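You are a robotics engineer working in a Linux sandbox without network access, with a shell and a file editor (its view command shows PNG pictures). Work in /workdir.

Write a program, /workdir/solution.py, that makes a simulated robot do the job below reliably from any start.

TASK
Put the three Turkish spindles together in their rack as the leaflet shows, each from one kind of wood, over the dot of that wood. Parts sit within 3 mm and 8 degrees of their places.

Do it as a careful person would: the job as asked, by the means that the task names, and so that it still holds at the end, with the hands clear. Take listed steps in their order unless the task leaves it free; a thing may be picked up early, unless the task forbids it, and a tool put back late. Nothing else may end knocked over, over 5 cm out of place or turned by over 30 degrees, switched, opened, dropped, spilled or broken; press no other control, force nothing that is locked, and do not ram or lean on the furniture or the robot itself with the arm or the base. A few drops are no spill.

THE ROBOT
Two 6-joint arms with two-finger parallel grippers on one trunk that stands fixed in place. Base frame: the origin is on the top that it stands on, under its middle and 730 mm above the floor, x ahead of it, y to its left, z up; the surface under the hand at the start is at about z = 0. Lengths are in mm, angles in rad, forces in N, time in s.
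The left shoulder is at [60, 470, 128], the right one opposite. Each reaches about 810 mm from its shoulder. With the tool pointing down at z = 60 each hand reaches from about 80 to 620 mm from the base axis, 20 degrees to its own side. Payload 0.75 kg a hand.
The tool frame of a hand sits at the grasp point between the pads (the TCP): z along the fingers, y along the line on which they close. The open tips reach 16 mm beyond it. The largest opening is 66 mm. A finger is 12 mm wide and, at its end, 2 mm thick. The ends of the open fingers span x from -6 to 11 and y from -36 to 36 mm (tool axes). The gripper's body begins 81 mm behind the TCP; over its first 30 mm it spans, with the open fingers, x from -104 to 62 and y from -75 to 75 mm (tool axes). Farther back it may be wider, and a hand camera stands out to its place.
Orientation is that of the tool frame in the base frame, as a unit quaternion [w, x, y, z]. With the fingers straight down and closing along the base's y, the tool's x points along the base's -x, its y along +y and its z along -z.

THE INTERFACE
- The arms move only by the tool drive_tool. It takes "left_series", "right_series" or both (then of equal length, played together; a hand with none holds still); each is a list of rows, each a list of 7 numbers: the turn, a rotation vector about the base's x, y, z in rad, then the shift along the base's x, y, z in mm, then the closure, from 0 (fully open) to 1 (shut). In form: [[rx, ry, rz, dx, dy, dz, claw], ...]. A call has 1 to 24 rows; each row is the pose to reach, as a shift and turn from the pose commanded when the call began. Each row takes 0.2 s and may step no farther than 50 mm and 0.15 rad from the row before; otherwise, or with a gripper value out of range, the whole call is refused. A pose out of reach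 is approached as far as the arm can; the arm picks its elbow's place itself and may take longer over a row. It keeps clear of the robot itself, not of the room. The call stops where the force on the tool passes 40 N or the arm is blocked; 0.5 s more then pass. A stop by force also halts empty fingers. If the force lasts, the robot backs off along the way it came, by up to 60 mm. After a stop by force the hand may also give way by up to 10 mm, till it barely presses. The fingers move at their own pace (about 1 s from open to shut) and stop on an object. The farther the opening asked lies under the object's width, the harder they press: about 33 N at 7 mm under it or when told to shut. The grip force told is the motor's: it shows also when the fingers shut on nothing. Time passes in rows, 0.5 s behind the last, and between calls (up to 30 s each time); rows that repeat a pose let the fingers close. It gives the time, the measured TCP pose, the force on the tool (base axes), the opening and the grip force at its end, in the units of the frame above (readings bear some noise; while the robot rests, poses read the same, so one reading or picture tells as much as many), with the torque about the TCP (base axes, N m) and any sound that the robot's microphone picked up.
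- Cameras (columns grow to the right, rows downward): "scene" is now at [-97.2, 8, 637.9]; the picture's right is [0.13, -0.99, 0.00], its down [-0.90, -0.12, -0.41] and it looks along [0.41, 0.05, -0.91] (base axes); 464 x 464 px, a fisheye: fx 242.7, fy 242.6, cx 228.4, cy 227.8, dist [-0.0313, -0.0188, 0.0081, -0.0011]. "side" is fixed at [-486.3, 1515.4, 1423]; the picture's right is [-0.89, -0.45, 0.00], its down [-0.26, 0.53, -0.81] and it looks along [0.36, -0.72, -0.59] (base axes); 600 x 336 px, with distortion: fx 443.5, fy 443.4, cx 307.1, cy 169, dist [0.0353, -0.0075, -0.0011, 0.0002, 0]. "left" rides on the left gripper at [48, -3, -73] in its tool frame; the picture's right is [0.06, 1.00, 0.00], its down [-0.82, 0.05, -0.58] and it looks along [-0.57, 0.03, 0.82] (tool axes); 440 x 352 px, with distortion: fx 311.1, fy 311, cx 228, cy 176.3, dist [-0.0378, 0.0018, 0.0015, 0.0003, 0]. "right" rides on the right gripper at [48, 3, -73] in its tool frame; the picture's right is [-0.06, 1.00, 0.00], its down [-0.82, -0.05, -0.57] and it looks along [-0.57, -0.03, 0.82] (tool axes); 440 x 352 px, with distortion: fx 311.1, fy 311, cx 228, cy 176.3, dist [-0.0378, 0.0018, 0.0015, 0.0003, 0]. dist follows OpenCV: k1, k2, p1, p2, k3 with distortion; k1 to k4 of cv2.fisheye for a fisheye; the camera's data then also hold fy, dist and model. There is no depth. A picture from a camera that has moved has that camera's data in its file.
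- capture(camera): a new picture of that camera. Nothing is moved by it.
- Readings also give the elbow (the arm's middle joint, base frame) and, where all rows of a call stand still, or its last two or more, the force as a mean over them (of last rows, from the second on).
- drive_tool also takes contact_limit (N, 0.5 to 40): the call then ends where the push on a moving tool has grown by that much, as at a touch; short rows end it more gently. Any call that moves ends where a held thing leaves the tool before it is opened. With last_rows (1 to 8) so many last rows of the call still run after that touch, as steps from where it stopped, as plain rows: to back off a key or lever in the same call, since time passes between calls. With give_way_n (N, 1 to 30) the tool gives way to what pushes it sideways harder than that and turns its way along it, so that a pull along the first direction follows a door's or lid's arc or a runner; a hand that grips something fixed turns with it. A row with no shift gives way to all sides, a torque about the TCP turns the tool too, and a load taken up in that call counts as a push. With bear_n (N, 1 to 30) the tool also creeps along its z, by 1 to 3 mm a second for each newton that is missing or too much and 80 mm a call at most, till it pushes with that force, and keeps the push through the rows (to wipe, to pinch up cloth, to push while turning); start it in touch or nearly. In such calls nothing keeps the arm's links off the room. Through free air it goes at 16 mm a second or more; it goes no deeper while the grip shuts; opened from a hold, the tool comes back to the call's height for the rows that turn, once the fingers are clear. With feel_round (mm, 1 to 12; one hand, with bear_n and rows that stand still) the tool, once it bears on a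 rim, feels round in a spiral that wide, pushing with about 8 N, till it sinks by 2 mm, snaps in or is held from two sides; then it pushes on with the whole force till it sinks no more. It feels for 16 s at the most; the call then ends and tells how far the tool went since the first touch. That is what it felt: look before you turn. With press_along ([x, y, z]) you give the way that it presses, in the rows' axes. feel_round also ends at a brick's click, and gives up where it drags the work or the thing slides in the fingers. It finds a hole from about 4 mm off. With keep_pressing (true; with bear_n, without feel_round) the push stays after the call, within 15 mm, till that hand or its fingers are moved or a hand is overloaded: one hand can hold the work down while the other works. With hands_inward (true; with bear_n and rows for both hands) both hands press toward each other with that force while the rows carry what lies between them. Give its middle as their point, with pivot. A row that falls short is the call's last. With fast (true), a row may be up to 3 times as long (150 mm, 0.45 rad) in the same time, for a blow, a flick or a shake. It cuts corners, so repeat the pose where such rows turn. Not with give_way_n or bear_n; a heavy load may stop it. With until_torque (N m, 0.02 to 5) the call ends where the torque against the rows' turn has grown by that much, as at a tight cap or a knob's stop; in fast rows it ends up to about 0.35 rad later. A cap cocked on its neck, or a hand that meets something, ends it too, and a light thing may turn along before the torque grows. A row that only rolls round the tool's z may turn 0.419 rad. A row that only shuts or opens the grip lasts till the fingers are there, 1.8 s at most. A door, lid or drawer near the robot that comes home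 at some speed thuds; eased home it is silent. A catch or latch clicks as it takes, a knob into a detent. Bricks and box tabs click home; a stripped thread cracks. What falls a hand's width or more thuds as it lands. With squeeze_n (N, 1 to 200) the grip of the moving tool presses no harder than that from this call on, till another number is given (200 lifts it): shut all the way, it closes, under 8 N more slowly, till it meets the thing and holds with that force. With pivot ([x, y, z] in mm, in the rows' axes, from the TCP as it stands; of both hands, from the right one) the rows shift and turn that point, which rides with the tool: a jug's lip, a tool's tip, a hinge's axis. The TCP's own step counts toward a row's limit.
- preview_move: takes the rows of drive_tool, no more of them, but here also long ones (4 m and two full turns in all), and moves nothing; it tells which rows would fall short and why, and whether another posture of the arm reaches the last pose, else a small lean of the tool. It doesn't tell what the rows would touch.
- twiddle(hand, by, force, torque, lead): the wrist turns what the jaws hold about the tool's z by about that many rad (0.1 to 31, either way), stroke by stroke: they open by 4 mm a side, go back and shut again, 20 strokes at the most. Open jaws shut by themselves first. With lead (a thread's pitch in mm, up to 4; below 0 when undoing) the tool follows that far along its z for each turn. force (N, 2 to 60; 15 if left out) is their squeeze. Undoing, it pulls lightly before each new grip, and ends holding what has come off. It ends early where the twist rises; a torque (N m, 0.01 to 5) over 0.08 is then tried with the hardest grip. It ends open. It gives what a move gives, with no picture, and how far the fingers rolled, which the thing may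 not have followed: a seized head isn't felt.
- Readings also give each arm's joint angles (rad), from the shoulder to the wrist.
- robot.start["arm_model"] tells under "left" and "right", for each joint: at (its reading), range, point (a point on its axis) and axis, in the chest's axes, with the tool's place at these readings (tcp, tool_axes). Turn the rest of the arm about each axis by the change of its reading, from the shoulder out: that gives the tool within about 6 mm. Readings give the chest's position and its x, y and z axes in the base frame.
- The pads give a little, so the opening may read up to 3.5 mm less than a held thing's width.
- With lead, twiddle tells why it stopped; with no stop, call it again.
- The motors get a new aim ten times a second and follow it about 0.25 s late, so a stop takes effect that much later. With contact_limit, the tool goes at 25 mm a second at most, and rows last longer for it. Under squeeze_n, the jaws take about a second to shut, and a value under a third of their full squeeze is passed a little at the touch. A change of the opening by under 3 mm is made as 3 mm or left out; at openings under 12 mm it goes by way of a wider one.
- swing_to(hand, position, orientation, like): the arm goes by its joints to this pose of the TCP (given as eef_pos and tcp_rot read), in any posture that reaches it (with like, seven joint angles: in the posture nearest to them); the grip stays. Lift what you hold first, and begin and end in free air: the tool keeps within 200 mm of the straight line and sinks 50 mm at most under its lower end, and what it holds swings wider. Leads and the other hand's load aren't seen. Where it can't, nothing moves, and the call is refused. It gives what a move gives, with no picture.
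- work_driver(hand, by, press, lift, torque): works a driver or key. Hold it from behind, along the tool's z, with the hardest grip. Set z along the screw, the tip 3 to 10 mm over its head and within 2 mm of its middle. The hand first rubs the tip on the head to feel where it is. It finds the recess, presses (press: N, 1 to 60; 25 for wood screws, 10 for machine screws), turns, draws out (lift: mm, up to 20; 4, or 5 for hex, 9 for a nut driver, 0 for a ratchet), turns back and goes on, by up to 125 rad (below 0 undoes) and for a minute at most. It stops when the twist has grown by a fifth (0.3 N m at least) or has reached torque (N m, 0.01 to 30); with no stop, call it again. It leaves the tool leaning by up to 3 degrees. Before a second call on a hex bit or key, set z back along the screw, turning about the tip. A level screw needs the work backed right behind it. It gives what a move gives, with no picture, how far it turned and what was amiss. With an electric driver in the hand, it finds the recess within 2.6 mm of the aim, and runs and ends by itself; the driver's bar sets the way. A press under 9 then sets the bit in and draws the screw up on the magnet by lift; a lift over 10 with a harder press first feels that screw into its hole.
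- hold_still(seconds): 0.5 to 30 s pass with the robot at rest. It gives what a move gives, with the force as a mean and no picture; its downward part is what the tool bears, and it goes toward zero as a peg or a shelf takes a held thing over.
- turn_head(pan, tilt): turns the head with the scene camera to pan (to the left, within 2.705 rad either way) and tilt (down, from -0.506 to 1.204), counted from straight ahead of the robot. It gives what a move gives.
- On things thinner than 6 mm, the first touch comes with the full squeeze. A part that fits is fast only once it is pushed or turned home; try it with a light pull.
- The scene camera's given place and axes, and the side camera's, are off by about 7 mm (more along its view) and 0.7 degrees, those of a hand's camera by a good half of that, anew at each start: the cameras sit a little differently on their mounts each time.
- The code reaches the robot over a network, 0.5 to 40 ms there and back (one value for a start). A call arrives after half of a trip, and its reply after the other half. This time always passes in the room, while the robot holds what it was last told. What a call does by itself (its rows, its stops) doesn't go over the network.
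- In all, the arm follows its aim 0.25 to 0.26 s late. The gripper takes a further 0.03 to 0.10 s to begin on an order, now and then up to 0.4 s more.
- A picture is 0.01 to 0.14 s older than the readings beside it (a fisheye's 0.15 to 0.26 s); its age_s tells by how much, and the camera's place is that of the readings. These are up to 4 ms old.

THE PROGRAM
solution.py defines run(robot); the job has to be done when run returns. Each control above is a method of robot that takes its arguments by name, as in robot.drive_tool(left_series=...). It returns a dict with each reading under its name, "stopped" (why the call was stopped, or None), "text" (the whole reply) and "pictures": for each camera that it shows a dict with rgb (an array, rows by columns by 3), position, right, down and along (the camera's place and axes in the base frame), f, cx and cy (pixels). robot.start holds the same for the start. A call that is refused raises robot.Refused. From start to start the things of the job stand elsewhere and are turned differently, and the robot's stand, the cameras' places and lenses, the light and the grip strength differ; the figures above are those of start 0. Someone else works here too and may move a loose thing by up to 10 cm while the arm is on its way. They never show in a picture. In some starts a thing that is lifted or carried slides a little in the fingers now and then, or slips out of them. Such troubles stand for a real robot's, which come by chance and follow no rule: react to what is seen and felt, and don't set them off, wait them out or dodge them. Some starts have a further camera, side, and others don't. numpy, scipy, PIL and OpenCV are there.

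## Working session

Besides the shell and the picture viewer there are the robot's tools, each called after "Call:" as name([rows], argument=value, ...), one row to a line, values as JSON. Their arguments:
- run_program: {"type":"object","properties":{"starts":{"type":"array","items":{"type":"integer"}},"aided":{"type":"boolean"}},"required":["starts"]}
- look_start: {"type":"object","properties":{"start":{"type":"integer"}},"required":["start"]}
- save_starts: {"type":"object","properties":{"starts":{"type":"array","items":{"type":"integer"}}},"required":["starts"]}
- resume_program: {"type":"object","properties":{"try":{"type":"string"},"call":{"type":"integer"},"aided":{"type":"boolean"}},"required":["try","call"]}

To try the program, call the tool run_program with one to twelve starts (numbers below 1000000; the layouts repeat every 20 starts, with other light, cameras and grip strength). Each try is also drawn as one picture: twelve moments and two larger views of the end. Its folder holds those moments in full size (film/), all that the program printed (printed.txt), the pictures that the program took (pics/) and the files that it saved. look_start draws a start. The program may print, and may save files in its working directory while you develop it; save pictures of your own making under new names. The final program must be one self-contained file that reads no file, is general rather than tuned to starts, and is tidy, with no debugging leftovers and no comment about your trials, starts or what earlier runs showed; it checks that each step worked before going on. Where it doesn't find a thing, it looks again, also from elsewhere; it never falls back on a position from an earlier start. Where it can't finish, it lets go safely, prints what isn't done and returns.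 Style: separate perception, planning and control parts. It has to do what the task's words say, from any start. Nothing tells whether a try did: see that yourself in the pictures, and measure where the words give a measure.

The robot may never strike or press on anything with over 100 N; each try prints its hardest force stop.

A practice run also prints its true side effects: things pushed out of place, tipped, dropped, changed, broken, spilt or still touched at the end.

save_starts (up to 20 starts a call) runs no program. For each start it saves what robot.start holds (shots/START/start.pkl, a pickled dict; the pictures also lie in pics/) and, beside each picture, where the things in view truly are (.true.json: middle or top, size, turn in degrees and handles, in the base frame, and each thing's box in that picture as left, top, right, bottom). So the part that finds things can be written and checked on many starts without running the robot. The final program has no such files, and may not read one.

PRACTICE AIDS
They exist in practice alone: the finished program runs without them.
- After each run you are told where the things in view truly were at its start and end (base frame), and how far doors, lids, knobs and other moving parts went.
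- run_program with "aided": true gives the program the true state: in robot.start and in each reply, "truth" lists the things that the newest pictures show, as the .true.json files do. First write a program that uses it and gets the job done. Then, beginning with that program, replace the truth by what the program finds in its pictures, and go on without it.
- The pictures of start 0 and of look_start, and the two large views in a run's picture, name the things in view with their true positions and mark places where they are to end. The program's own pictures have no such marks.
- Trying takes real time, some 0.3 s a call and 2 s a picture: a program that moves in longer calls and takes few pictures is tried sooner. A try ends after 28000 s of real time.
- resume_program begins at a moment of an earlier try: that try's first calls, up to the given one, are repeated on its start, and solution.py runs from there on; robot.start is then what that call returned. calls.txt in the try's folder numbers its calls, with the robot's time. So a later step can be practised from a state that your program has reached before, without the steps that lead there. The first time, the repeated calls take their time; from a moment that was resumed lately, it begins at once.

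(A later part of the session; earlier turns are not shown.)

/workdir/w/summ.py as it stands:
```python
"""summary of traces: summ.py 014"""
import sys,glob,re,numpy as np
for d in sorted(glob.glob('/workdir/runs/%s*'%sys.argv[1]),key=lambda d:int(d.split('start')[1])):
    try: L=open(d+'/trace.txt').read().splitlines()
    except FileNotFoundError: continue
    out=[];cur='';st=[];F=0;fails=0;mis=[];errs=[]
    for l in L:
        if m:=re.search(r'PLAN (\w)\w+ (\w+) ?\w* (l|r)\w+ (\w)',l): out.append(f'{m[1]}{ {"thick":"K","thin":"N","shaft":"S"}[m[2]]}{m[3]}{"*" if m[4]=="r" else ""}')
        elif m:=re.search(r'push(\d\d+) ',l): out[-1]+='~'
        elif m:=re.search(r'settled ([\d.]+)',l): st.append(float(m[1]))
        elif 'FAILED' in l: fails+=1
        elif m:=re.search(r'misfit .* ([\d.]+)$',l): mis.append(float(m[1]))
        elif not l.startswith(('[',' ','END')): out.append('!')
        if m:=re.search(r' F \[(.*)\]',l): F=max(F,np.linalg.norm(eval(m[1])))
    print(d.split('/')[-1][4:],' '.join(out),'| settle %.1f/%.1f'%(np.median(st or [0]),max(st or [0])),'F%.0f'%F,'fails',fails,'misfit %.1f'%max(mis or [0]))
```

Call:
run_program(starts=[120,117,118,121,122,123,124,125,126,127,128,129], aided=true)

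```text
start 120: the program ran to its end; ended at 955 s after 686 calls; force stops 0; side effects: none; picture: runs/017_start120/film.png
truly, at the start (base frame, mm): walnut thick arm middle [320.0, 277.0, 19.0], turned 84.0 degrees; walnut thin arm middle [275.0, -310.0, 19.0], turned -90.0 degrees; walnut shaft middle [406.0, -264.0, 72.0], turned -90.0 degrees; padauk thick arm middle [431.0, 74.0, 19.0], turned -131.0 degrees; padauk thin arm middle [275.0, -210.0, 19.0], turned -90.0 degrees; padauk shaft middle [404.0, -324.0, 72.0], turned -90.0 degrees; maple thick arm middle [195.0, 140.0, 19.0], turned 18.0 degrees; maple thin arm middle [275.0, -260.0, 19.0], turned -90.0 degrees; maple shaft middle [406.0, -204.0, 72.0], turned -90.0 degrees; spindle rack middle [315.0, 20.0, 68.0], turned -90.0 degrees; spindle rack kit board middle [335.0, 20.0, 27.0], turned -90.0 degrees; spindle rack leaflet middle [621.0, 20.0, 213.0], turned -90.0 degrees
truly, at the end (base frame, mm): walnut thick arm middle [315.0, 132.0, 125.0], turned -90.0 degrees; walnut thin arm middle [315.0, 133.0, 125.0], turned -90.0 degrees; walnut shaft middle [315.0, 132.0, 106.0], turned -140.0 degrees; padauk thick arm middle [316.0, 20.0, 125.0], turned -90.0 degrees; padauk thin arm middle [315.0, 20.0, 125.0], turned -91.0 degrees; padauk shaft middle [316.0, 20.0, 106.0], turned -50.0 degrees; maple thick arm middle [315.0, -91.0, 125.0], turned 90.0 degrees; maple thin arm middle [316.0, -91.0, 125.0], turned -90.0 degrees; maple shaft middle [316.0, -91.0, 106.0], turned -161.0 degrees
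END 686 t=955 cpu 104 wall 1143 {'swing_to': 198, 'turn_head': 1, 'capture': 75, 'drive_tool': 560}

start 117: the program ran to its end; ended at 1047 s after 736 calls; force stops 0; side effects: none; picture: runs/017_start117/film.png
truly, at the start (base frame, mm): walnut thick arm middle [200.0, 261.0, 19.0], turned 139.0 degrees; walnut thin arm middle [275.0, -260.0, 19.0], turned -90.0 degrees; walnut shaft middle [406.0, -214.0, 72.0], turned -90.0 degrees; padauk thick arm middle [284.0, 387.0, 19.0], turned 89.0 degrees; padauk thin arm middle [275.0, -160.0, 19.0], turned -90.0 degrees; padauk shaft middle [404.0, -274.0, 72.0], turned -90.0 degrees; maple thick arm middle [476.0, 315.0, 19.0], turned 81.0 degrees; maple thin arm middle [275.0, -210.0, 19.0], turned -90.0 degrees; maple shaft middle [406.0, -154.0, 72.0], turned -90.0 degrees; spindle rack middle [315.0, 70.0, 68.0], turned -90.0 degrees; spindle rack kit board middle [335.0, 70.0, 27.0], turned -90.0 degrees; spindle rack leaflet middle [621.0, 70.0, 213.0], turned -90.0 degrees
truly, at the end (base frame, mm): walnut thick arm middle [315.0, 182.0, 125.0], turned 90.0 degrees; walnut thin arm middle [315.0, 182.0, 125.0], turned -90.0 degrees; walnut shaft middle [316.0, 183.0, 106.0], turned -131.0 degrees; padauk thick arm middle [315.0, 70.0, 125.0], turned 90.0 degrees; padauk thin arm middle [315.0, 70.0, 125.0], turned 90.0 degrees; padauk shaft middle [315.0, 70.0, 106.0], turned -175.0 degrees; maple thick arm middle [315.0, -42.0, 125.0], turned 90.0 degrees; maple thin arm middle [315.0, -42.0, 125.0], turned -90.0 degrees; maple shaft middle [314.0, -41.0, 106.0], turned -80.0 degrees; spindle rack middle [315.0, 70.0, 68.0], turned -90.0 degrees
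END 736 t=1047 cpu 131 wall 1302 {'swing_to': 222, 'turn_head': 1, 'capture': 79, 'drive_tool': 628}

start 118: the program ran to its end; ended at 1235 s after 857 calls; force stops 0; side effects: none; picture: runs/017_start118/film.png
truly, at the start (base frame, mm): walnut thick arm middle [463.0, 105.0, 19.0], turned -175.0 degrees; walnut thin arm middle [275.0, -260.0, 19.0], turned -90.0 degrees; walnut shaft middle [406.0, -214.0, 72.0], turned -90.0 degrees; padauk thick arm middle [446.0, 191.0, 19.0], turned 34.0 degrees; padauk thin arm middle [275.0, -160.0, 19.0], turned -90.0 degrees; padauk shaft middle [404.0, -274.0, 72.0], turned -90.0 degrees; maple thick arm middle [203.0, 335.0, 19.0], turned 94.0 degrees; maple thin arm middle [275.0, -210.0, 19.0], turned -90.0 degrees; maple shaft middle [406.0, -154.0, 72.0], turned -90.0 degrees; spindle rack middle [315.0, 70.0, 68.0], turned -90.0 degrees; spindle rack kit board middle [335.0, 70.0, 27.0], turned -90.0 degrees; spindle rack leaflet middle [621.0, 70.0, 213.0], turned -90.0 degrees
truly, at the end (base frame, mm): walnut thick arm middle [315.0, 182.0, 125.0], turned 90.0 degrees; walnut thin arm middle [315.0, 182.0, 125.0], turned -90.0 degrees; walnut shaft middle [315.0, 182.0, 106.0], turned -133.0 degrees; padauk thick arm middle [315.0, 70.0, 125.0], turned 90.0 degrees; padauk thin arm middle [315.0, 70.0, 125.0], turned 90.0 degrees; padauk shaft middle [315.0, 70.0, 106.0], turned -166.0 degrees; maple thick arm middle [315.0, -42.0, 125.0], turned -90.0 degrees; maple thin arm middle [315.0, -42.0, 125.0], turned -90.0 degrees; maple shaft middle [316.0, -41.0, 106.0], turned 170.0 degrees
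Note: the maple thin arm is not where it was.
END 857 t=1235 cpu 161 wall 1430 {'swing_to': 274, 'turn_head': 1, 'capture': 87, 'drive_tool': 650}

start 121: the program ran to its end; ended at 1377 s after 940 calls; force stops 0; side effects: none; picture: runs/017_start121/film.png
truly, at the start (base frame, mm): walnut thick arm middle [184.0, 293.0, 19.0], turned 48.0 degrees; walnut thin arm middle [275.0, -310.0, 19.0], turned -90.0 degrees; walnut shaft middle [406.0, -264.0, 72.0], turned -90.0 degrees; padauk thick arm middle [171.0, 192.0, 19.0], turned 137.0 degrees; padauk thin arm middle [275.0, -210.0, 19.0], turned -90.0 degrees; padauk shaft middle [404.0, -324.0, 72.0], turned -90.0 degrees; maple thick arm middle [438.0, 173.0, 19.0], turned 130.0 degrees; maple thin arm middle [275.0, -260.0, 19.0], turned -90.0 degrees; maple shaft middle [406.0, -204.0, 72.0], turned -90.0 degrees; spindle rack middle [315.0, 20.0, 68.0], turned -90.0 degrees; spindle rack kit board middle [335.0, 20.0, 27.0], turned -90.0 degrees; spindle rack leaflet middle [621.0, 20.0, 213.0], turned -90.0 degrees
truly, at the end (base frame, mm): walnut thick arm middle [315.0, 132.0, 125.0], turned 90.0 degrees; walnut thin arm middle [315.0, 132.0, 125.0], turned -91.0 degrees; walnut shaft middle [315.0, 133.0, 106.0], turned -141.0 degrees; padauk thick arm middle [315.0, 20.0, 125.0], turned 90.0 degrees; padauk thin arm middle [315.0, 20.0, 125.0], turned -89.0 degrees; padauk shaft middle [316.0, 20.0, 106.0], turned -62.0 degrees; maple thick arm middle [316.0, -92.0, 125.0], turned 90.0 degrees; maple thin arm middle [315.0, -92.0, 125.0], turned -90.0 degrees; maple shaft middle [316.0, -91.0, 106.0], turned 170.0 degrees
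Note: the padauk thin arm has slid in the fingers.
END 940 t=1377 cpu 211 wall 1653 {'swing_to': 293, 'turn_head': 1, 'capture': 103, 'drive_tool': 757}

start 122: the program ran to its end; ended at 1125 s after 763 calls; force stops 0; side effects: none; picture: runs/017_start122/film.png
truly, at the start (base frame, mm): walnut thick arm middle [485.0, 65.0, 19.0], turned 78.0 degrees; walnut thin arm middle [275.0, -360.0, 19.0], turned -90.0 degrees; walnut shaft middle [406.0, -314.0, 72.0], turned -90.0 degrees; padauk thick arm middle [284.0, 328.0, 19.0], turned -65.0 degrees; padauk thin arm middle [275.0, -260.0, 19.0], turned -90.0 degrees; padauk shaft middle [404.0, -374.0, 72.0], turned -90.0 degrees; maple thick arm middle [200.0, 173.0, 19.0], turned -107.0 degrees; maple thin arm middle [275.0, -310.0, 19.0], turned -90.0 degrees; maple shaft middle [406.0, -254.0, 72.0], turned -90.0 degrees; spindle rack middle [315.0, -30.0, 68.0], turned -90.0 degrees; spindle rack kit board middle [335.0, -30.0, 27.0], turned -90.0 degrees; spindle rack leaflet middle [621.0, -30.0, 213.0], turned -90.0 degrees
truly, at the end (base frame, mm): walnut thick arm middle [315.0, 82.0, 125.0], turned 90.0 degrees; walnut thin arm middle [315.0, 82.0, 125.0], turned -90.0 degrees; walnut shaft middle [315.0, 82.0, 106.0], turned -150.0 degrees; padauk thick arm middle [315.0, -30.0, 125.0], turned -90.0 degrees; padauk thin arm middle [315.0, -30.0, 125.0], turned -90.0 degrees; padauk shaft middle [314.0, -30.0, 106.0], turned 70.0 degrees; maple thick arm middle [315.0, -142.0, 125.0], turned 90.0 degrees; maple thin arm middle [315.0, -142.0, 125.0], turned -90.0 degrees; maple shaft middle [315.0, -142.0, 106.0], turned -30.0 degrees
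END 763 t=1125 cpu 149 wall 1321 {'swing_to': 253, 'turn_head': 1, 'capture': 83, 'drive_tool': 578}

start 123: the program ran to its end; ended at 1021 s after 754 calls; force stops 0; side effects: none; picture: runs/017_start123/film.png
truly, at the start (base frame, mm): walnut thick arm middle [292.0, 307.0, 19.0], turned -73.0 degrees; walnut thin arm middle [275.0, -410.0, 19.0], turned -90.0 degrees; walnut shaft middle [406.0, -364.0, 72.0], turned -90.0 degrees; padauk thick arm middle [396.0, 251.0, 19.0], turned 78.0 degrees; padauk thin arm middle [275.0, -310.0, 19.0], turned -90.0 degrees; padauk shaft middle [404.0, -424.0, 72.0], turned -90.0 degrees; maple thick arm middle [197.0, 245.0, 19.0], turned -50.0 degrees; maple thin arm middle [275.0, -360.0, 19.0], turned -90.0 degrees; maple shaft middle [406.0, -304.0, 72.0], turned -90.0 degrees; spindle rack middle [315.0, -80.0, 68.0], turned -90.0 degrees; spindle rack kit board middle [335.0, -80.0, 27.0], turned -90.0 degrees; spindle rack leaflet middle [621.0, -80.0, 213.0], turned -90.0 degrees
truly, at the end (base frame, mm): walnut thick arm middle [315.0, 32.0, 125.0], turned 90.0 degrees; walnut thin arm middle [315.0, 32.0, 125.0], turned 90.0 degrees; walnut shaft middle [316.0, 32.0, 106.0], turned -100.0 degrees; padauk thick arm middle [315.0, -80.0, 125.0], turned 90.0 degrees; padauk thin arm middle [315.0, -80.0, 125.0], turned -90.0 degrees; padauk shaft middle [315.0, -80.0, 106.0], turned -70.0 degrees; maple thick arm middle [315.0, -192.0, 125.0], turned -90.0 degrees; maple thin arm middle [316.0, -192.0, 125.0], turned -90.0 degrees; maple shaft middle [316.0, -191.0, 106.0], turned -159.0 degrees; spindle rack middle [315.0, -80.0, 68.0], turned -90.0 degrees
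Note: the right arm was stopped: stopped in row 6 (right hand): the held thing left the tool; the commanded pose is now the measured one.
Note: the maple thick arm slipped from the fingers.
END 754 t=1022 cpu 108 wall 1144 {'swing_to': 217, 'turn_head': 1, 'capture': 75, 'drive_tool': 551}

start 124: the program ran to its end; ended at 2714 s after 1618 calls; force stops 0; side effects: none; picture: runs/017_start124/film.png
truly, at the start (base frame, mm): walnut thick arm middle [152.0, 172.0, 11.0], turned 93.0 degrees; walnut thin arm middle [275.0, -310.0, 19.0], turned -90.0 degrees; walnut shaft middle [406.0, -264.0, 72.0], turned -90.0 degrees; padauk thick arm middle [466.0, 157.0, 19.0], turned -131.0 degrees; padauk thin arm middle [275.0, -210.0, 19.0], turned -90.0 degrees; padauk shaft middle [404.0, -324.0, 72.0], turned -90.0 degrees; maple thick arm middle [489.0, 299.0, 19.0], turned 121.0 degrees; maple thin arm middle [275.0, -260.0, 19.0], turned -90.0 degrees; maple shaft middle [406.0, -204.0, 72.0], turned -90.0 degrees; spindle rack middle [315.0, 20.0, 68.0], turned -90.0 degrees; spindle rack kit board middle [335.0, 20.0, 27.0], turned -90.0 degrees; spindle rack leaflet middle [621.0, 20.0, 213.0], turned -90.0 degrees
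truly, at the end (base frame, mm): walnut thick arm middle [315.0, 132.0, 125.0], turned 90.0 degrees; walnut thin arm middle [315.0, 132.0, 125.0], turned -90.0 degrees; walnut shaft middle [315.0, 132.0, 106.0], turned -156.0 degrees; padauk thick arm middle [315.0, 20.0, 125.0], turned 90.0 degrees; padauk thin arm middle [315.0, 20.0, 125.0], turned -91.0 degrees; padauk shaft middle [315.0, 20.0, 106.0], turned -40.0 degrees; maple thick arm middle [46.0, 161.0, 10.0], turned -88.0 degrees; maple thin arm middle [275.0, -260.0, 19.0], turned -90.0 degrees; maple shaft middle [406.0, -204.0, 72.0], turned -90.0 degrees
solution.py:563: RuntimeWarning: overflow encountered in square
  match = np.exp(-0.5 * (picture.edge_distances()[directions, r, c] / blur) ** 2)
: the left arm was stopped: stopped in row 1 (left hand): the held thing left the tool; the commanded pose is now the measured one.
Note: the walnut thick arm is not where it was.
Note: the padauk thin arm has slid in the fingers.
Note: the maple thick arm has been moved.
Note: the maple thick arm is not where it was.
Note: a part is not to be seen.
Note: a part is not to be seen.
Note: a part is not to be seen.
Note: a part is not to be seen.
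Note: a part is not to be seen.
Note: a part is not to be seen.
Note: a part is not to be seen.
Not done: the maple spindle, from its thick arm on.
END 1618 t=2714 cpu 948 wall 2970 {'swing_to': 1139, 'turn_head': 1, 'capture': 221, 'drive_tool': 377}

start 125: the program ran to its end; ended at 999 s after 715 calls; force stops 0; side effects: none; picture: runs/017_start125/film.png
truly, at the start (base frame, mm): walnut thick arm middle [438.0, 268.0, 19.0], turned 90.0 degrees; walnut thin arm middle [275.0, -360.0, 19.0], turned -90.0 degrees; walnut shaft middle [406.0, -314.0, 72.0], turned -90.0 degrees; padauk thick arm middle [445.0, 25.0, 19.0], turned 2.0 degrees; padauk thin arm middle [275.0, -260.0, 19.0], turned -90.0 degrees; padauk shaft middle [404.0, -374.0, 72.0], turned -90.0 degrees; maple thick arm middle [259.0, 297.0, 19.0], turned 48.0 degrees; maple thin arm middle [275.0, -310.0, 19.0], turned -90.0 degrees; maple shaft middle [406.0, -254.0, 72.0], turned -90.0 degrees; spindle rack middle [315.0, -30.0, 68.0], turned -90.0 degrees; spindle rack kit board middle [335.0, -30.0, 27.0], turned -90.0 degrees; spindle rack leaflet middle [621.0, -30.0, 213.0], turned -90.0 degrees
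truly, at the end (base frame, mm): walnut thick arm middle [315.0, 82.0, 125.0], turned 90.0 degrees; walnut thin arm middle [315.0, 82.0, 125.0], turned -90.0 degrees; walnut shaft middle [315.0, 81.0, 106.0], turned -40.0 degrees; padauk thick arm middle [315.0, -30.0, 125.0], turned -90.0 degrees; padauk thin arm middle [315.0, -30.0, 125.0], turned -90.0 degrees; padauk shaft middle [315.0, -30.0, 106.0], turned -51.0 degrees; maple thick arm middle [315.0, -142.0, 125.0], turned 90.0 degrees; maple thin arm middle [316.0, -142.0, 125.0], turned -90.0 degrees; maple shaft middle [315.0, -142.0, 106.0], turned -166.0 degrees
END 715 t=999 cpu 132 wall 1231 {'swing_to': 226, 'turn_head': 1, 'capture': 81, 'drive_tool': 533}

start 126: the program ran to its end; ended at 957 s after 691 calls; force stops 0; side effects: none; picture: runs/017_start126/film.png
truly, at the start (base frame, mm): walnut thick arm middle [173.0, 132.0, 19.0], turned 98.0 degrees; walnut thin arm middle [275.0, -310.0, 19.0], turned -90.0 degrees; walnut shaft middle [406.0, -264.0, 72.0], turned -90.0 degrees; padauk thick arm middle [433.0, 210.0, 19.0], turned 35.0 degrees; padauk thin arm middle [275.0, -210.0, 19.0], turned -90.0 degrees; padauk shaft middle [404.0, -324.0, 72.0], turned -90.0 degrees; maple thick arm middle [286.0, 364.0, 19.0], turned 156.0 degrees; maple thin arm middle [275.0, -260.0, 19.0], turned -90.0 degrees; maple shaft middle [406.0, -204.0, 72.0], turned -90.0 degrees; spindle rack middle [315.0, 20.0, 68.0], turned -90.0 degrees; spindle rack kit board middle [335.0, 20.0, 27.0], turned -90.0 degrees; spindle rack leaflet middle [621.0, 20.0, 213.0], turned -90.0 degrees
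truly, at the end (base frame, mm): walnut thick arm middle [315.0, 132.0, 125.0], turned 90.0 degrees; walnut thin arm middle [315.0, 132.0, 125.0], turned -90.0 degrees; walnut shaft middle [315.0, 132.0, 106.0], turned -128.0 degrees; padauk thick arm middle [315.0, 20.0, 125.0], turned -90.0 degrees; padauk thin arm middle [315.0, 20.0, 125.0], turned -90.0 degrees; padauk shaft middle [316.0, 20.0, 106.0], turned -42.0 degrees; maple thick arm middle [315.0, -92.0, 125.0], turned 90.0 degrees; maple thin arm middle [314.0, -92.0, 125.0], turned -90.0 degrees; maple shaft middle [315.0, -92.0, 106.0], turned -79.0 degrees
Note: the walnut thin arm has slid in the fingers.
Note: the maple thin arm has slid in the fingers.
END 691 t=957 cpu 103 wall 1093 {'swing_to': 194, 'turn_head': 1, 'capture': 77, 'drive_tool': 517}

start 127: the program ran to its end; ended at 1129 s after 804 calls; force stops 0; side effects: none; picture: runs/017_start127/film.png
truly, at the start (base frame, mm): walnut thick arm middle [187.0, 312.0, 19.0], turned 123.0 degrees; walnut thin arm middle [275.0, -310.0, 19.0], turned -90.0 degrees; walnut shaft middle [406.0, -264.0, 72.0], turned -90.0 degrees; padauk thick arm middle [530.0, 358.0, 11.0], turned 91.0 degrees; padauk thin arm middle [275.0, -210.0, 19.0], turned -90.0 degrees; padauk shaft middle [404.0, -324.0, 72.0], turned -90.0 degrees; maple thick arm middle [183.0, 179.0, 19.0], turned -53.0 degrees; maple thin arm middle [275.0, -260.0, 19.0], turned -90.0 degrees; maple shaft middle [406.0, -204.0, 72.0], turned -90.0 degrees; spindle rack middle [315.0, 20.0, 68.0], turned -90.0 degrees; spindle rack kit board middle [335.0, 20.0, 27.0], turned -90.0 degrees; spindle rack leaflet middle [621.0, 20.0, 213.0],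 turned -90.0 degrees
truly, at the end (base frame, mm): walnut thick arm middle [315.0, 132.0, 125.0], turned 90.0 degrees; walnut thin arm middle [315.0, 132.0, 125.0], turned -90.0 degrees; walnut shaft middle [314.0, 131.0, 106.0], turned -138.0 degrees; padauk thick arm middle [315.0, 20.0, 125.0], turned 90.0 degrees; padauk thin arm middle [315.0, 20.0, 125.0], turned -90.0 degrees; padauk shaft middle [315.0, 19.0, 106.0], turned -40.0 degrees; maple thick arm middle [315.0, -92.0, 125.0], turned -90.0 degrees; maple thin arm middle [315.0, -92.0, 125.0], turned -90.0 degrees; maple shaft middle [316.0, -92.0, 106.0], turned 132.0 degrees
Note: the maple thin arm is not where it was.
END 804 t=1129 cpu 148 wall 1319 {'swing_to': 246, 'turn_head': 1, 'capture': 88, 'drive_tool': 580}

start 128: the program ran to its end; ended at 984 s after 708 calls; force stops 0; side effects: none; picture: runs/017_start128/film.png
truly, at the start (base frame, mm): walnut thick arm middle [430.0, 91.0, 19.0], turned -109.0 degrees; walnut thin arm middle [275.0, -310.0, 19.0], turned -90.0 degrees; walnut shaft middle [406.0, -264.0, 72.0], turned -90.0 degrees; padauk thick arm middle [465.0, 272.0, 19.0], turned 166.0 degrees; padauk thin arm middle [275.0, -210.0, 19.0], turned -90.0 degrees; padauk shaft middle [404.0, -324.0, 72.0], turned -90.0 degrees; maple thick arm middle [192.0, 318.0, 19.0], turned -21.0 degrees; maple thin arm middle [275.0, -260.0, 19.0], turned -90.0 degrees; maple shaft middle [406.0, -204.0, 72.0], turned -90.0 degrees; spindle rack middle [315.0, 20.0, 68.0], turned -90.0 degrees; spindle rack kit board middle [335.0, 20.0, 27.0], turned -90.0 degrees; spindle rack leaflet middle [621.0, 20.0, 213.0], turned -90.0 degrees
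truly, at the end (base frame, mm): walnut thick arm middle [315.0, 132.0, 125.0], turned 90.0 degrees; walnut thin arm middle [315.0, 132.0, 125.0], turned -90.0 degrees; walnut shaft middle [315.0, 131.0, 106.0], turned -140.0 degrees; padauk thick arm middle [315.0, 20.0, 125.0], turned 90.0 degrees; padauk thin arm middle [315.0, 20.0, 125.0], turned -90.0 degrees; padauk shaft middle [315.0, 20.0, 106.0], turned -41.0 degrees; maple thick arm middle [315.0, -92.0, 125.0], turned -90.0 degrees; maple thin arm middle [315.0, -92.0, 125.0], turned -90.0 degrees; maple shaft middle [315.0, -91.0, 106.0], turned -83.0 degrees
END 708 t=984 cpu 116 wall 1177 {'swing_to': 196, 'turn_head': 1, 'capture': 73, 'drive_tool': 556}

start 129: the program ran to its end; ended at 1641 s after 1176 calls; force stops 0; side effects: none; picture: runs/017_start129/film.png
truly, at the start (base frame, mm): walnut thick arm middle [496.0, 16.0, 19.0], turned -80.0 degrees; walnut thin arm middle [275.0, -410.0, 19.0], turned -90.0 degrees; walnut shaft middle [406.0, -364.0, 72.0], turned -90.0 degrees; padauk thick arm middle [293.0, 260.0, 19.0], turned 86.0 degrees; padauk thin arm middle [275.0, -310.0, 19.0], turned -90.0 degrees; padauk shaft middle [404.0, -424.0, 72.0], turned -90.0 degrees; maple thick arm middle [515.0, 231.0, 17.0], turned 142.0 degrees; maple thin arm middle [275.0, -360.0, 19.0], turned -90.0 degrees; maple shaft middle [406.0, -304.0, 72.0], turned -90.0 degrees; spindle rack middle [315.0, -80.0, 68.0], turned -90.0 degrees; spindle rack kit board middle [335.0, -80.0, 27.0], turned -90.0 degrees; spindle rack leaflet middle [621.0, -80.0, 213.0], turned -90.0 degrees
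truly, at the end (base frame, mm): walnut thick arm middle [318.0, 43.0, 125.0], turned -90.0 degrees; walnut thin arm middle [318.0, 43.0, 125.0], turned 91.0 degrees; walnut shaft middle [372.0, -296.0, 15.0], turned -9.0 degrees; padauk thick arm middle [319.0, -69.0, 125.0], turned 91.0 degrees; padauk thin arm middle [319.0, -69.0, 125.0], turned -90.0 degrees; padauk shaft middle [319.0, -69.0, 106.0], turned -65.0 degrees; maple thick arm middle [320.0, -181.0, 125.0], turned 91.0 degrees; maple thin arm middle [320.0, -182.0, 125.0], turned -89.0 degrees; maple shaft middle [320.0, -181.0, 106.0], turned -15.0 degrees
 no hand can take the walnut shaft where it lies.
Note: the walnut shaft may not be where it seems to be.
Note: no hand can take the walnut shaft where it lies.
Note: no hand can take the walnut shaft where it lies.
Note: no hand can take the walnut shaft where it lies.
Note: the walnut shaft may not be where it seems to be.
Note: no hand can take the walnut shaft where it lies.
Note: no hand can take the walnut shaft where it lies.
Note: no hand can take the walnut shaft where it lies.
Note: the walnut shaft may not be where it seems to be.
Not done: the walnut spindle, from its shaft on.
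END 1176 t=1641 cpu 288 wall 1726 {'swing_to': 536, 'turn_head': 1, 'capture': 138, 'drive_tool': 494}
```

```bash
cd /workdir/w && python summ.py 017 | cut -c1-200; grep -n "Note\|STOPPED\|PLAN maple\|located maple thick" ../runs/017_start124/trace.txt | head -24 | cut -c1-170; grep -n "Note\|STOPPED\|PLAN walnut\|located walnut shaft" ../runs/017_start129/trace.txt | head -16 | cut -c1-170
```

```text
start117 wKl wNr* wNl wSr pKl pNr* pNl~~~ pSr~~~~~~~~ mKl mNr~~ mSr~~~ | settle 0.9/5.1 F25 fails 2 misfit 1.7
start118 wKl wNr* wNl wSr wSl pKl pNr* pNl pSr mKl ! mNr mSr~~ | settle 1.0/2.5 F28 fails 5 misfit 2.5
start120 wKl wNr* wNl wSr pKl pNr~~~~~~~ pSr mKl* mKr mNr mSr | settle 0.7/2.1 F31 fails 2 misfit 1.6
start121 wKl wNr* wNl~ wSr~~~~~ wSl pKl pNr !~~ pNl pSr mKl* mKr mNr~~~~ mSr~ | settle 0.9/2.3 F31 fails 3 misfit 2.7
start122 wKl* wKl wNr* wNl wSr pKl pNr~ pSr mKl* mKr mNr~~ mSr~ | settle 0.8/2.8 F22 fails 4 misfit 2.0
start123 wKl wNr* wNl wSr pKl* pKr pNr pSr mKl* mKr ! ! mKr mNr mSr | settle 0.7/2.1 F22 fails 6 misfit 1.5
start124 wKl* ! ! wKl wNr* wNl wSr pKl~~ pNr ! pSr mKl* mKr ! ! ! ! ! ! ! ! ! ! | settle 0.7/2.6 F27 fails 8 misfit 1.7
start125 wKl wNr* wNl wSr pKl~~ pNr pSr mKl* mKr mNr mSr~~~ | settle 0.8/1.9 F22 fails 2 misfit 1.5
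start126 wKl wNr* wNl ! wSr pKl~ pNr pSr mKl* mKr mNr ! mSr | settle 0.8/2.9 F30 fails 1 misfit 1.7
start127 wKl wNr* wNl wSr~~~~~ pKl* pKl pNr pSr mKl* mKr ! mNr mSr | settle 0.9/3.5 F25 fails 4 misfit 1.7
start128 wKl wNr* wNl wSr~~~~ pKl pNr pSr mKl* mKr mNr~ mSr | settle 0.9/4.3 F32 fails 0 misfit 1.8
start129 wKl* wKl wNr* wNl wSr ! ! ! ! ! ! ! ! ! ! ! ! ! ! ! ! ! ! ! ! ! ! ! pKl pNr pSr mKl* mKr mNr ! ! ! ! ! ! mSr ! ! ! ! ! ! ! ! ! ! ! ! ! ! ! ! ! ! ! ! ! ! ! ! ! ! ! ! ! ! ! ! ! ! ! ! ! ! ! ! | 
39:[75] located maple thick arm [488. 304.  15.] up [-0. -0.  1.] sup 0.76 n 71 err [-1.   4.7 -4.2] tilt 0/0
72:[126] STOPPED stopped in row 1 (left hand): the held thing left the tool; the commanded pose is now the measured one
73:Note: the left arm was stopped: stopped in row 1 (left hand): the held thing left the tool; the commanded pose is now the measured one.
79:Note: the walnut thick arm is not where it was.
339:Note: the padauk thin arm has slid in the fingers.
446:[524] PLAN maple thick arm left relay cost 0.38 [0.29 0.35 1.84 0.3  0.72 2.19]
470:[564] PLAN maple thick arm right direct cost 0.68 [ 1.45  0.7   1.27  0.12  0.64 -0.23]
474:Note: the maple thick arm has been moved.
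480:Note: the maple thick arm is not where it was.
534:Note: a part is not to be seen.
585:Note: a part is not to be seen.
637:Note: a part is not to be seen.
701:Note: a part is not to be seen.
751:Note: a part is not to be seen.
803:Note: a part is not to be seen.
853:Note: a part is not to be seen.
51:[86] PLAN walnut thick arm left relay cost 2.16 [ 0.88  0.72  1.2  -0.28  0.68 -0.41]
75:[122] PLAN walnut thick arm left direct cost 0.26 [ 1.52  0.06  2.26 -0.2   0.67  0.88]
121:[173] PLAN walnut thin arm right relay cost 0.56 [ 0.27 -0.18  2.49 -0.02  0.83  0.28]
145:[208] PLAN walnut thin arm left direct cost 0.94 [ 1.45  0.59  1.41  0.01  0.94 -0.11]
198:[268] PLAN walnut shaft right direct cost 0.84 [-0.24  0.29  2.05  1.1   1.48  0.79]
216:[289] STOPPED stopped (right hand): the held thing left the tool; the commanded pose is now the measured one
217:Note: the right arm was stopped: stopped (right hand): the held thing left the tool; the commanded pose is now the measured one.
219:Note: the walnut shaft slipped from the fingers.
224:[295] located walnut shaft [ 379. -301.   14.] up [-1.   -0.    0.06] sup 0.79 n 55 err [ 5.6 -5.3 -1.5] tilt 3/87
231:Note: no hand can take the walnut shaft where it lies.
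238:Note: no hand can take the walnut shaft where it lies.
245:Note: no hand can take the walnut shaft where it lies.
252:Note: the walnut shaft may not be where it seems to be.
255:[323] located walnut shaft [ 379. -299.   14.] up [-1.   -0.    0.06] sup 0.84 n 50 err [ 6.  -3.  -0.7] tilt 3/87
262:Note: no hand can take the walnut shaft where it lies.
269:Note: no hand can take the walnut shaft where it lies.
```

```bash
cd /workdir/w; ls; wc -l src/*.py; cat build.sh; ls ../runs | tail -15
```

```text
a.png
an1.py
an10.py
an11.py
an12.py
an13.py
an14.py
an15.py
an16.py
an2.py
an3.py
an4.py
an5.py
an6.py
an7.py
an8.py
an9.py
b.png
ba.py
base.py
build.sh
c.png
core.py
core016.py
data
dev.py
ed.py
exp1.py
exp2.py
exp3.py
feat.py
fing.py
fing2.py
fing3.py
fit7.pkl
harvest.py
m0.png
m1.png
m2.png
m3.png
m4.png
main.py
mont.py
off.py
pk.py
plantest.py
plot.py
replay.py
rerun.py
rk.py
snap.py
src
src_bak1
src_bak2
src_bak3
src_bak4
summ.py
t1.py
t10.py
t2.py
t3.py
t4.py
t5.py
t6.py
t7.py
t8.py
t9.py
tab.py
tr.sh
vis0.py
zoom.py
  168 src/a_geometry.py
  256 src/b_shapes.py
  234 src/c_vision.py
  500 src/d_scene.py
  409 src/e_plan.py
  145 src/f_arm.py
  419 src/g_job.py
 2131 total
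#!/bin/bash
# usage: build.sh [extra files]  -> solution.py
cd /workdir; cat w/src/*.py > w/core.py; cat w/core.py "$@" > solution.py; python -c "import ast;ast.parse(open('solution.py').read())"
016_start118
016_start119
016_start120
017_start117
017_start118
017_start120
017_start121
017_start122
017_start123
017_start124
017_start125
017_start126
017_start127
017_start128
017_start129
```

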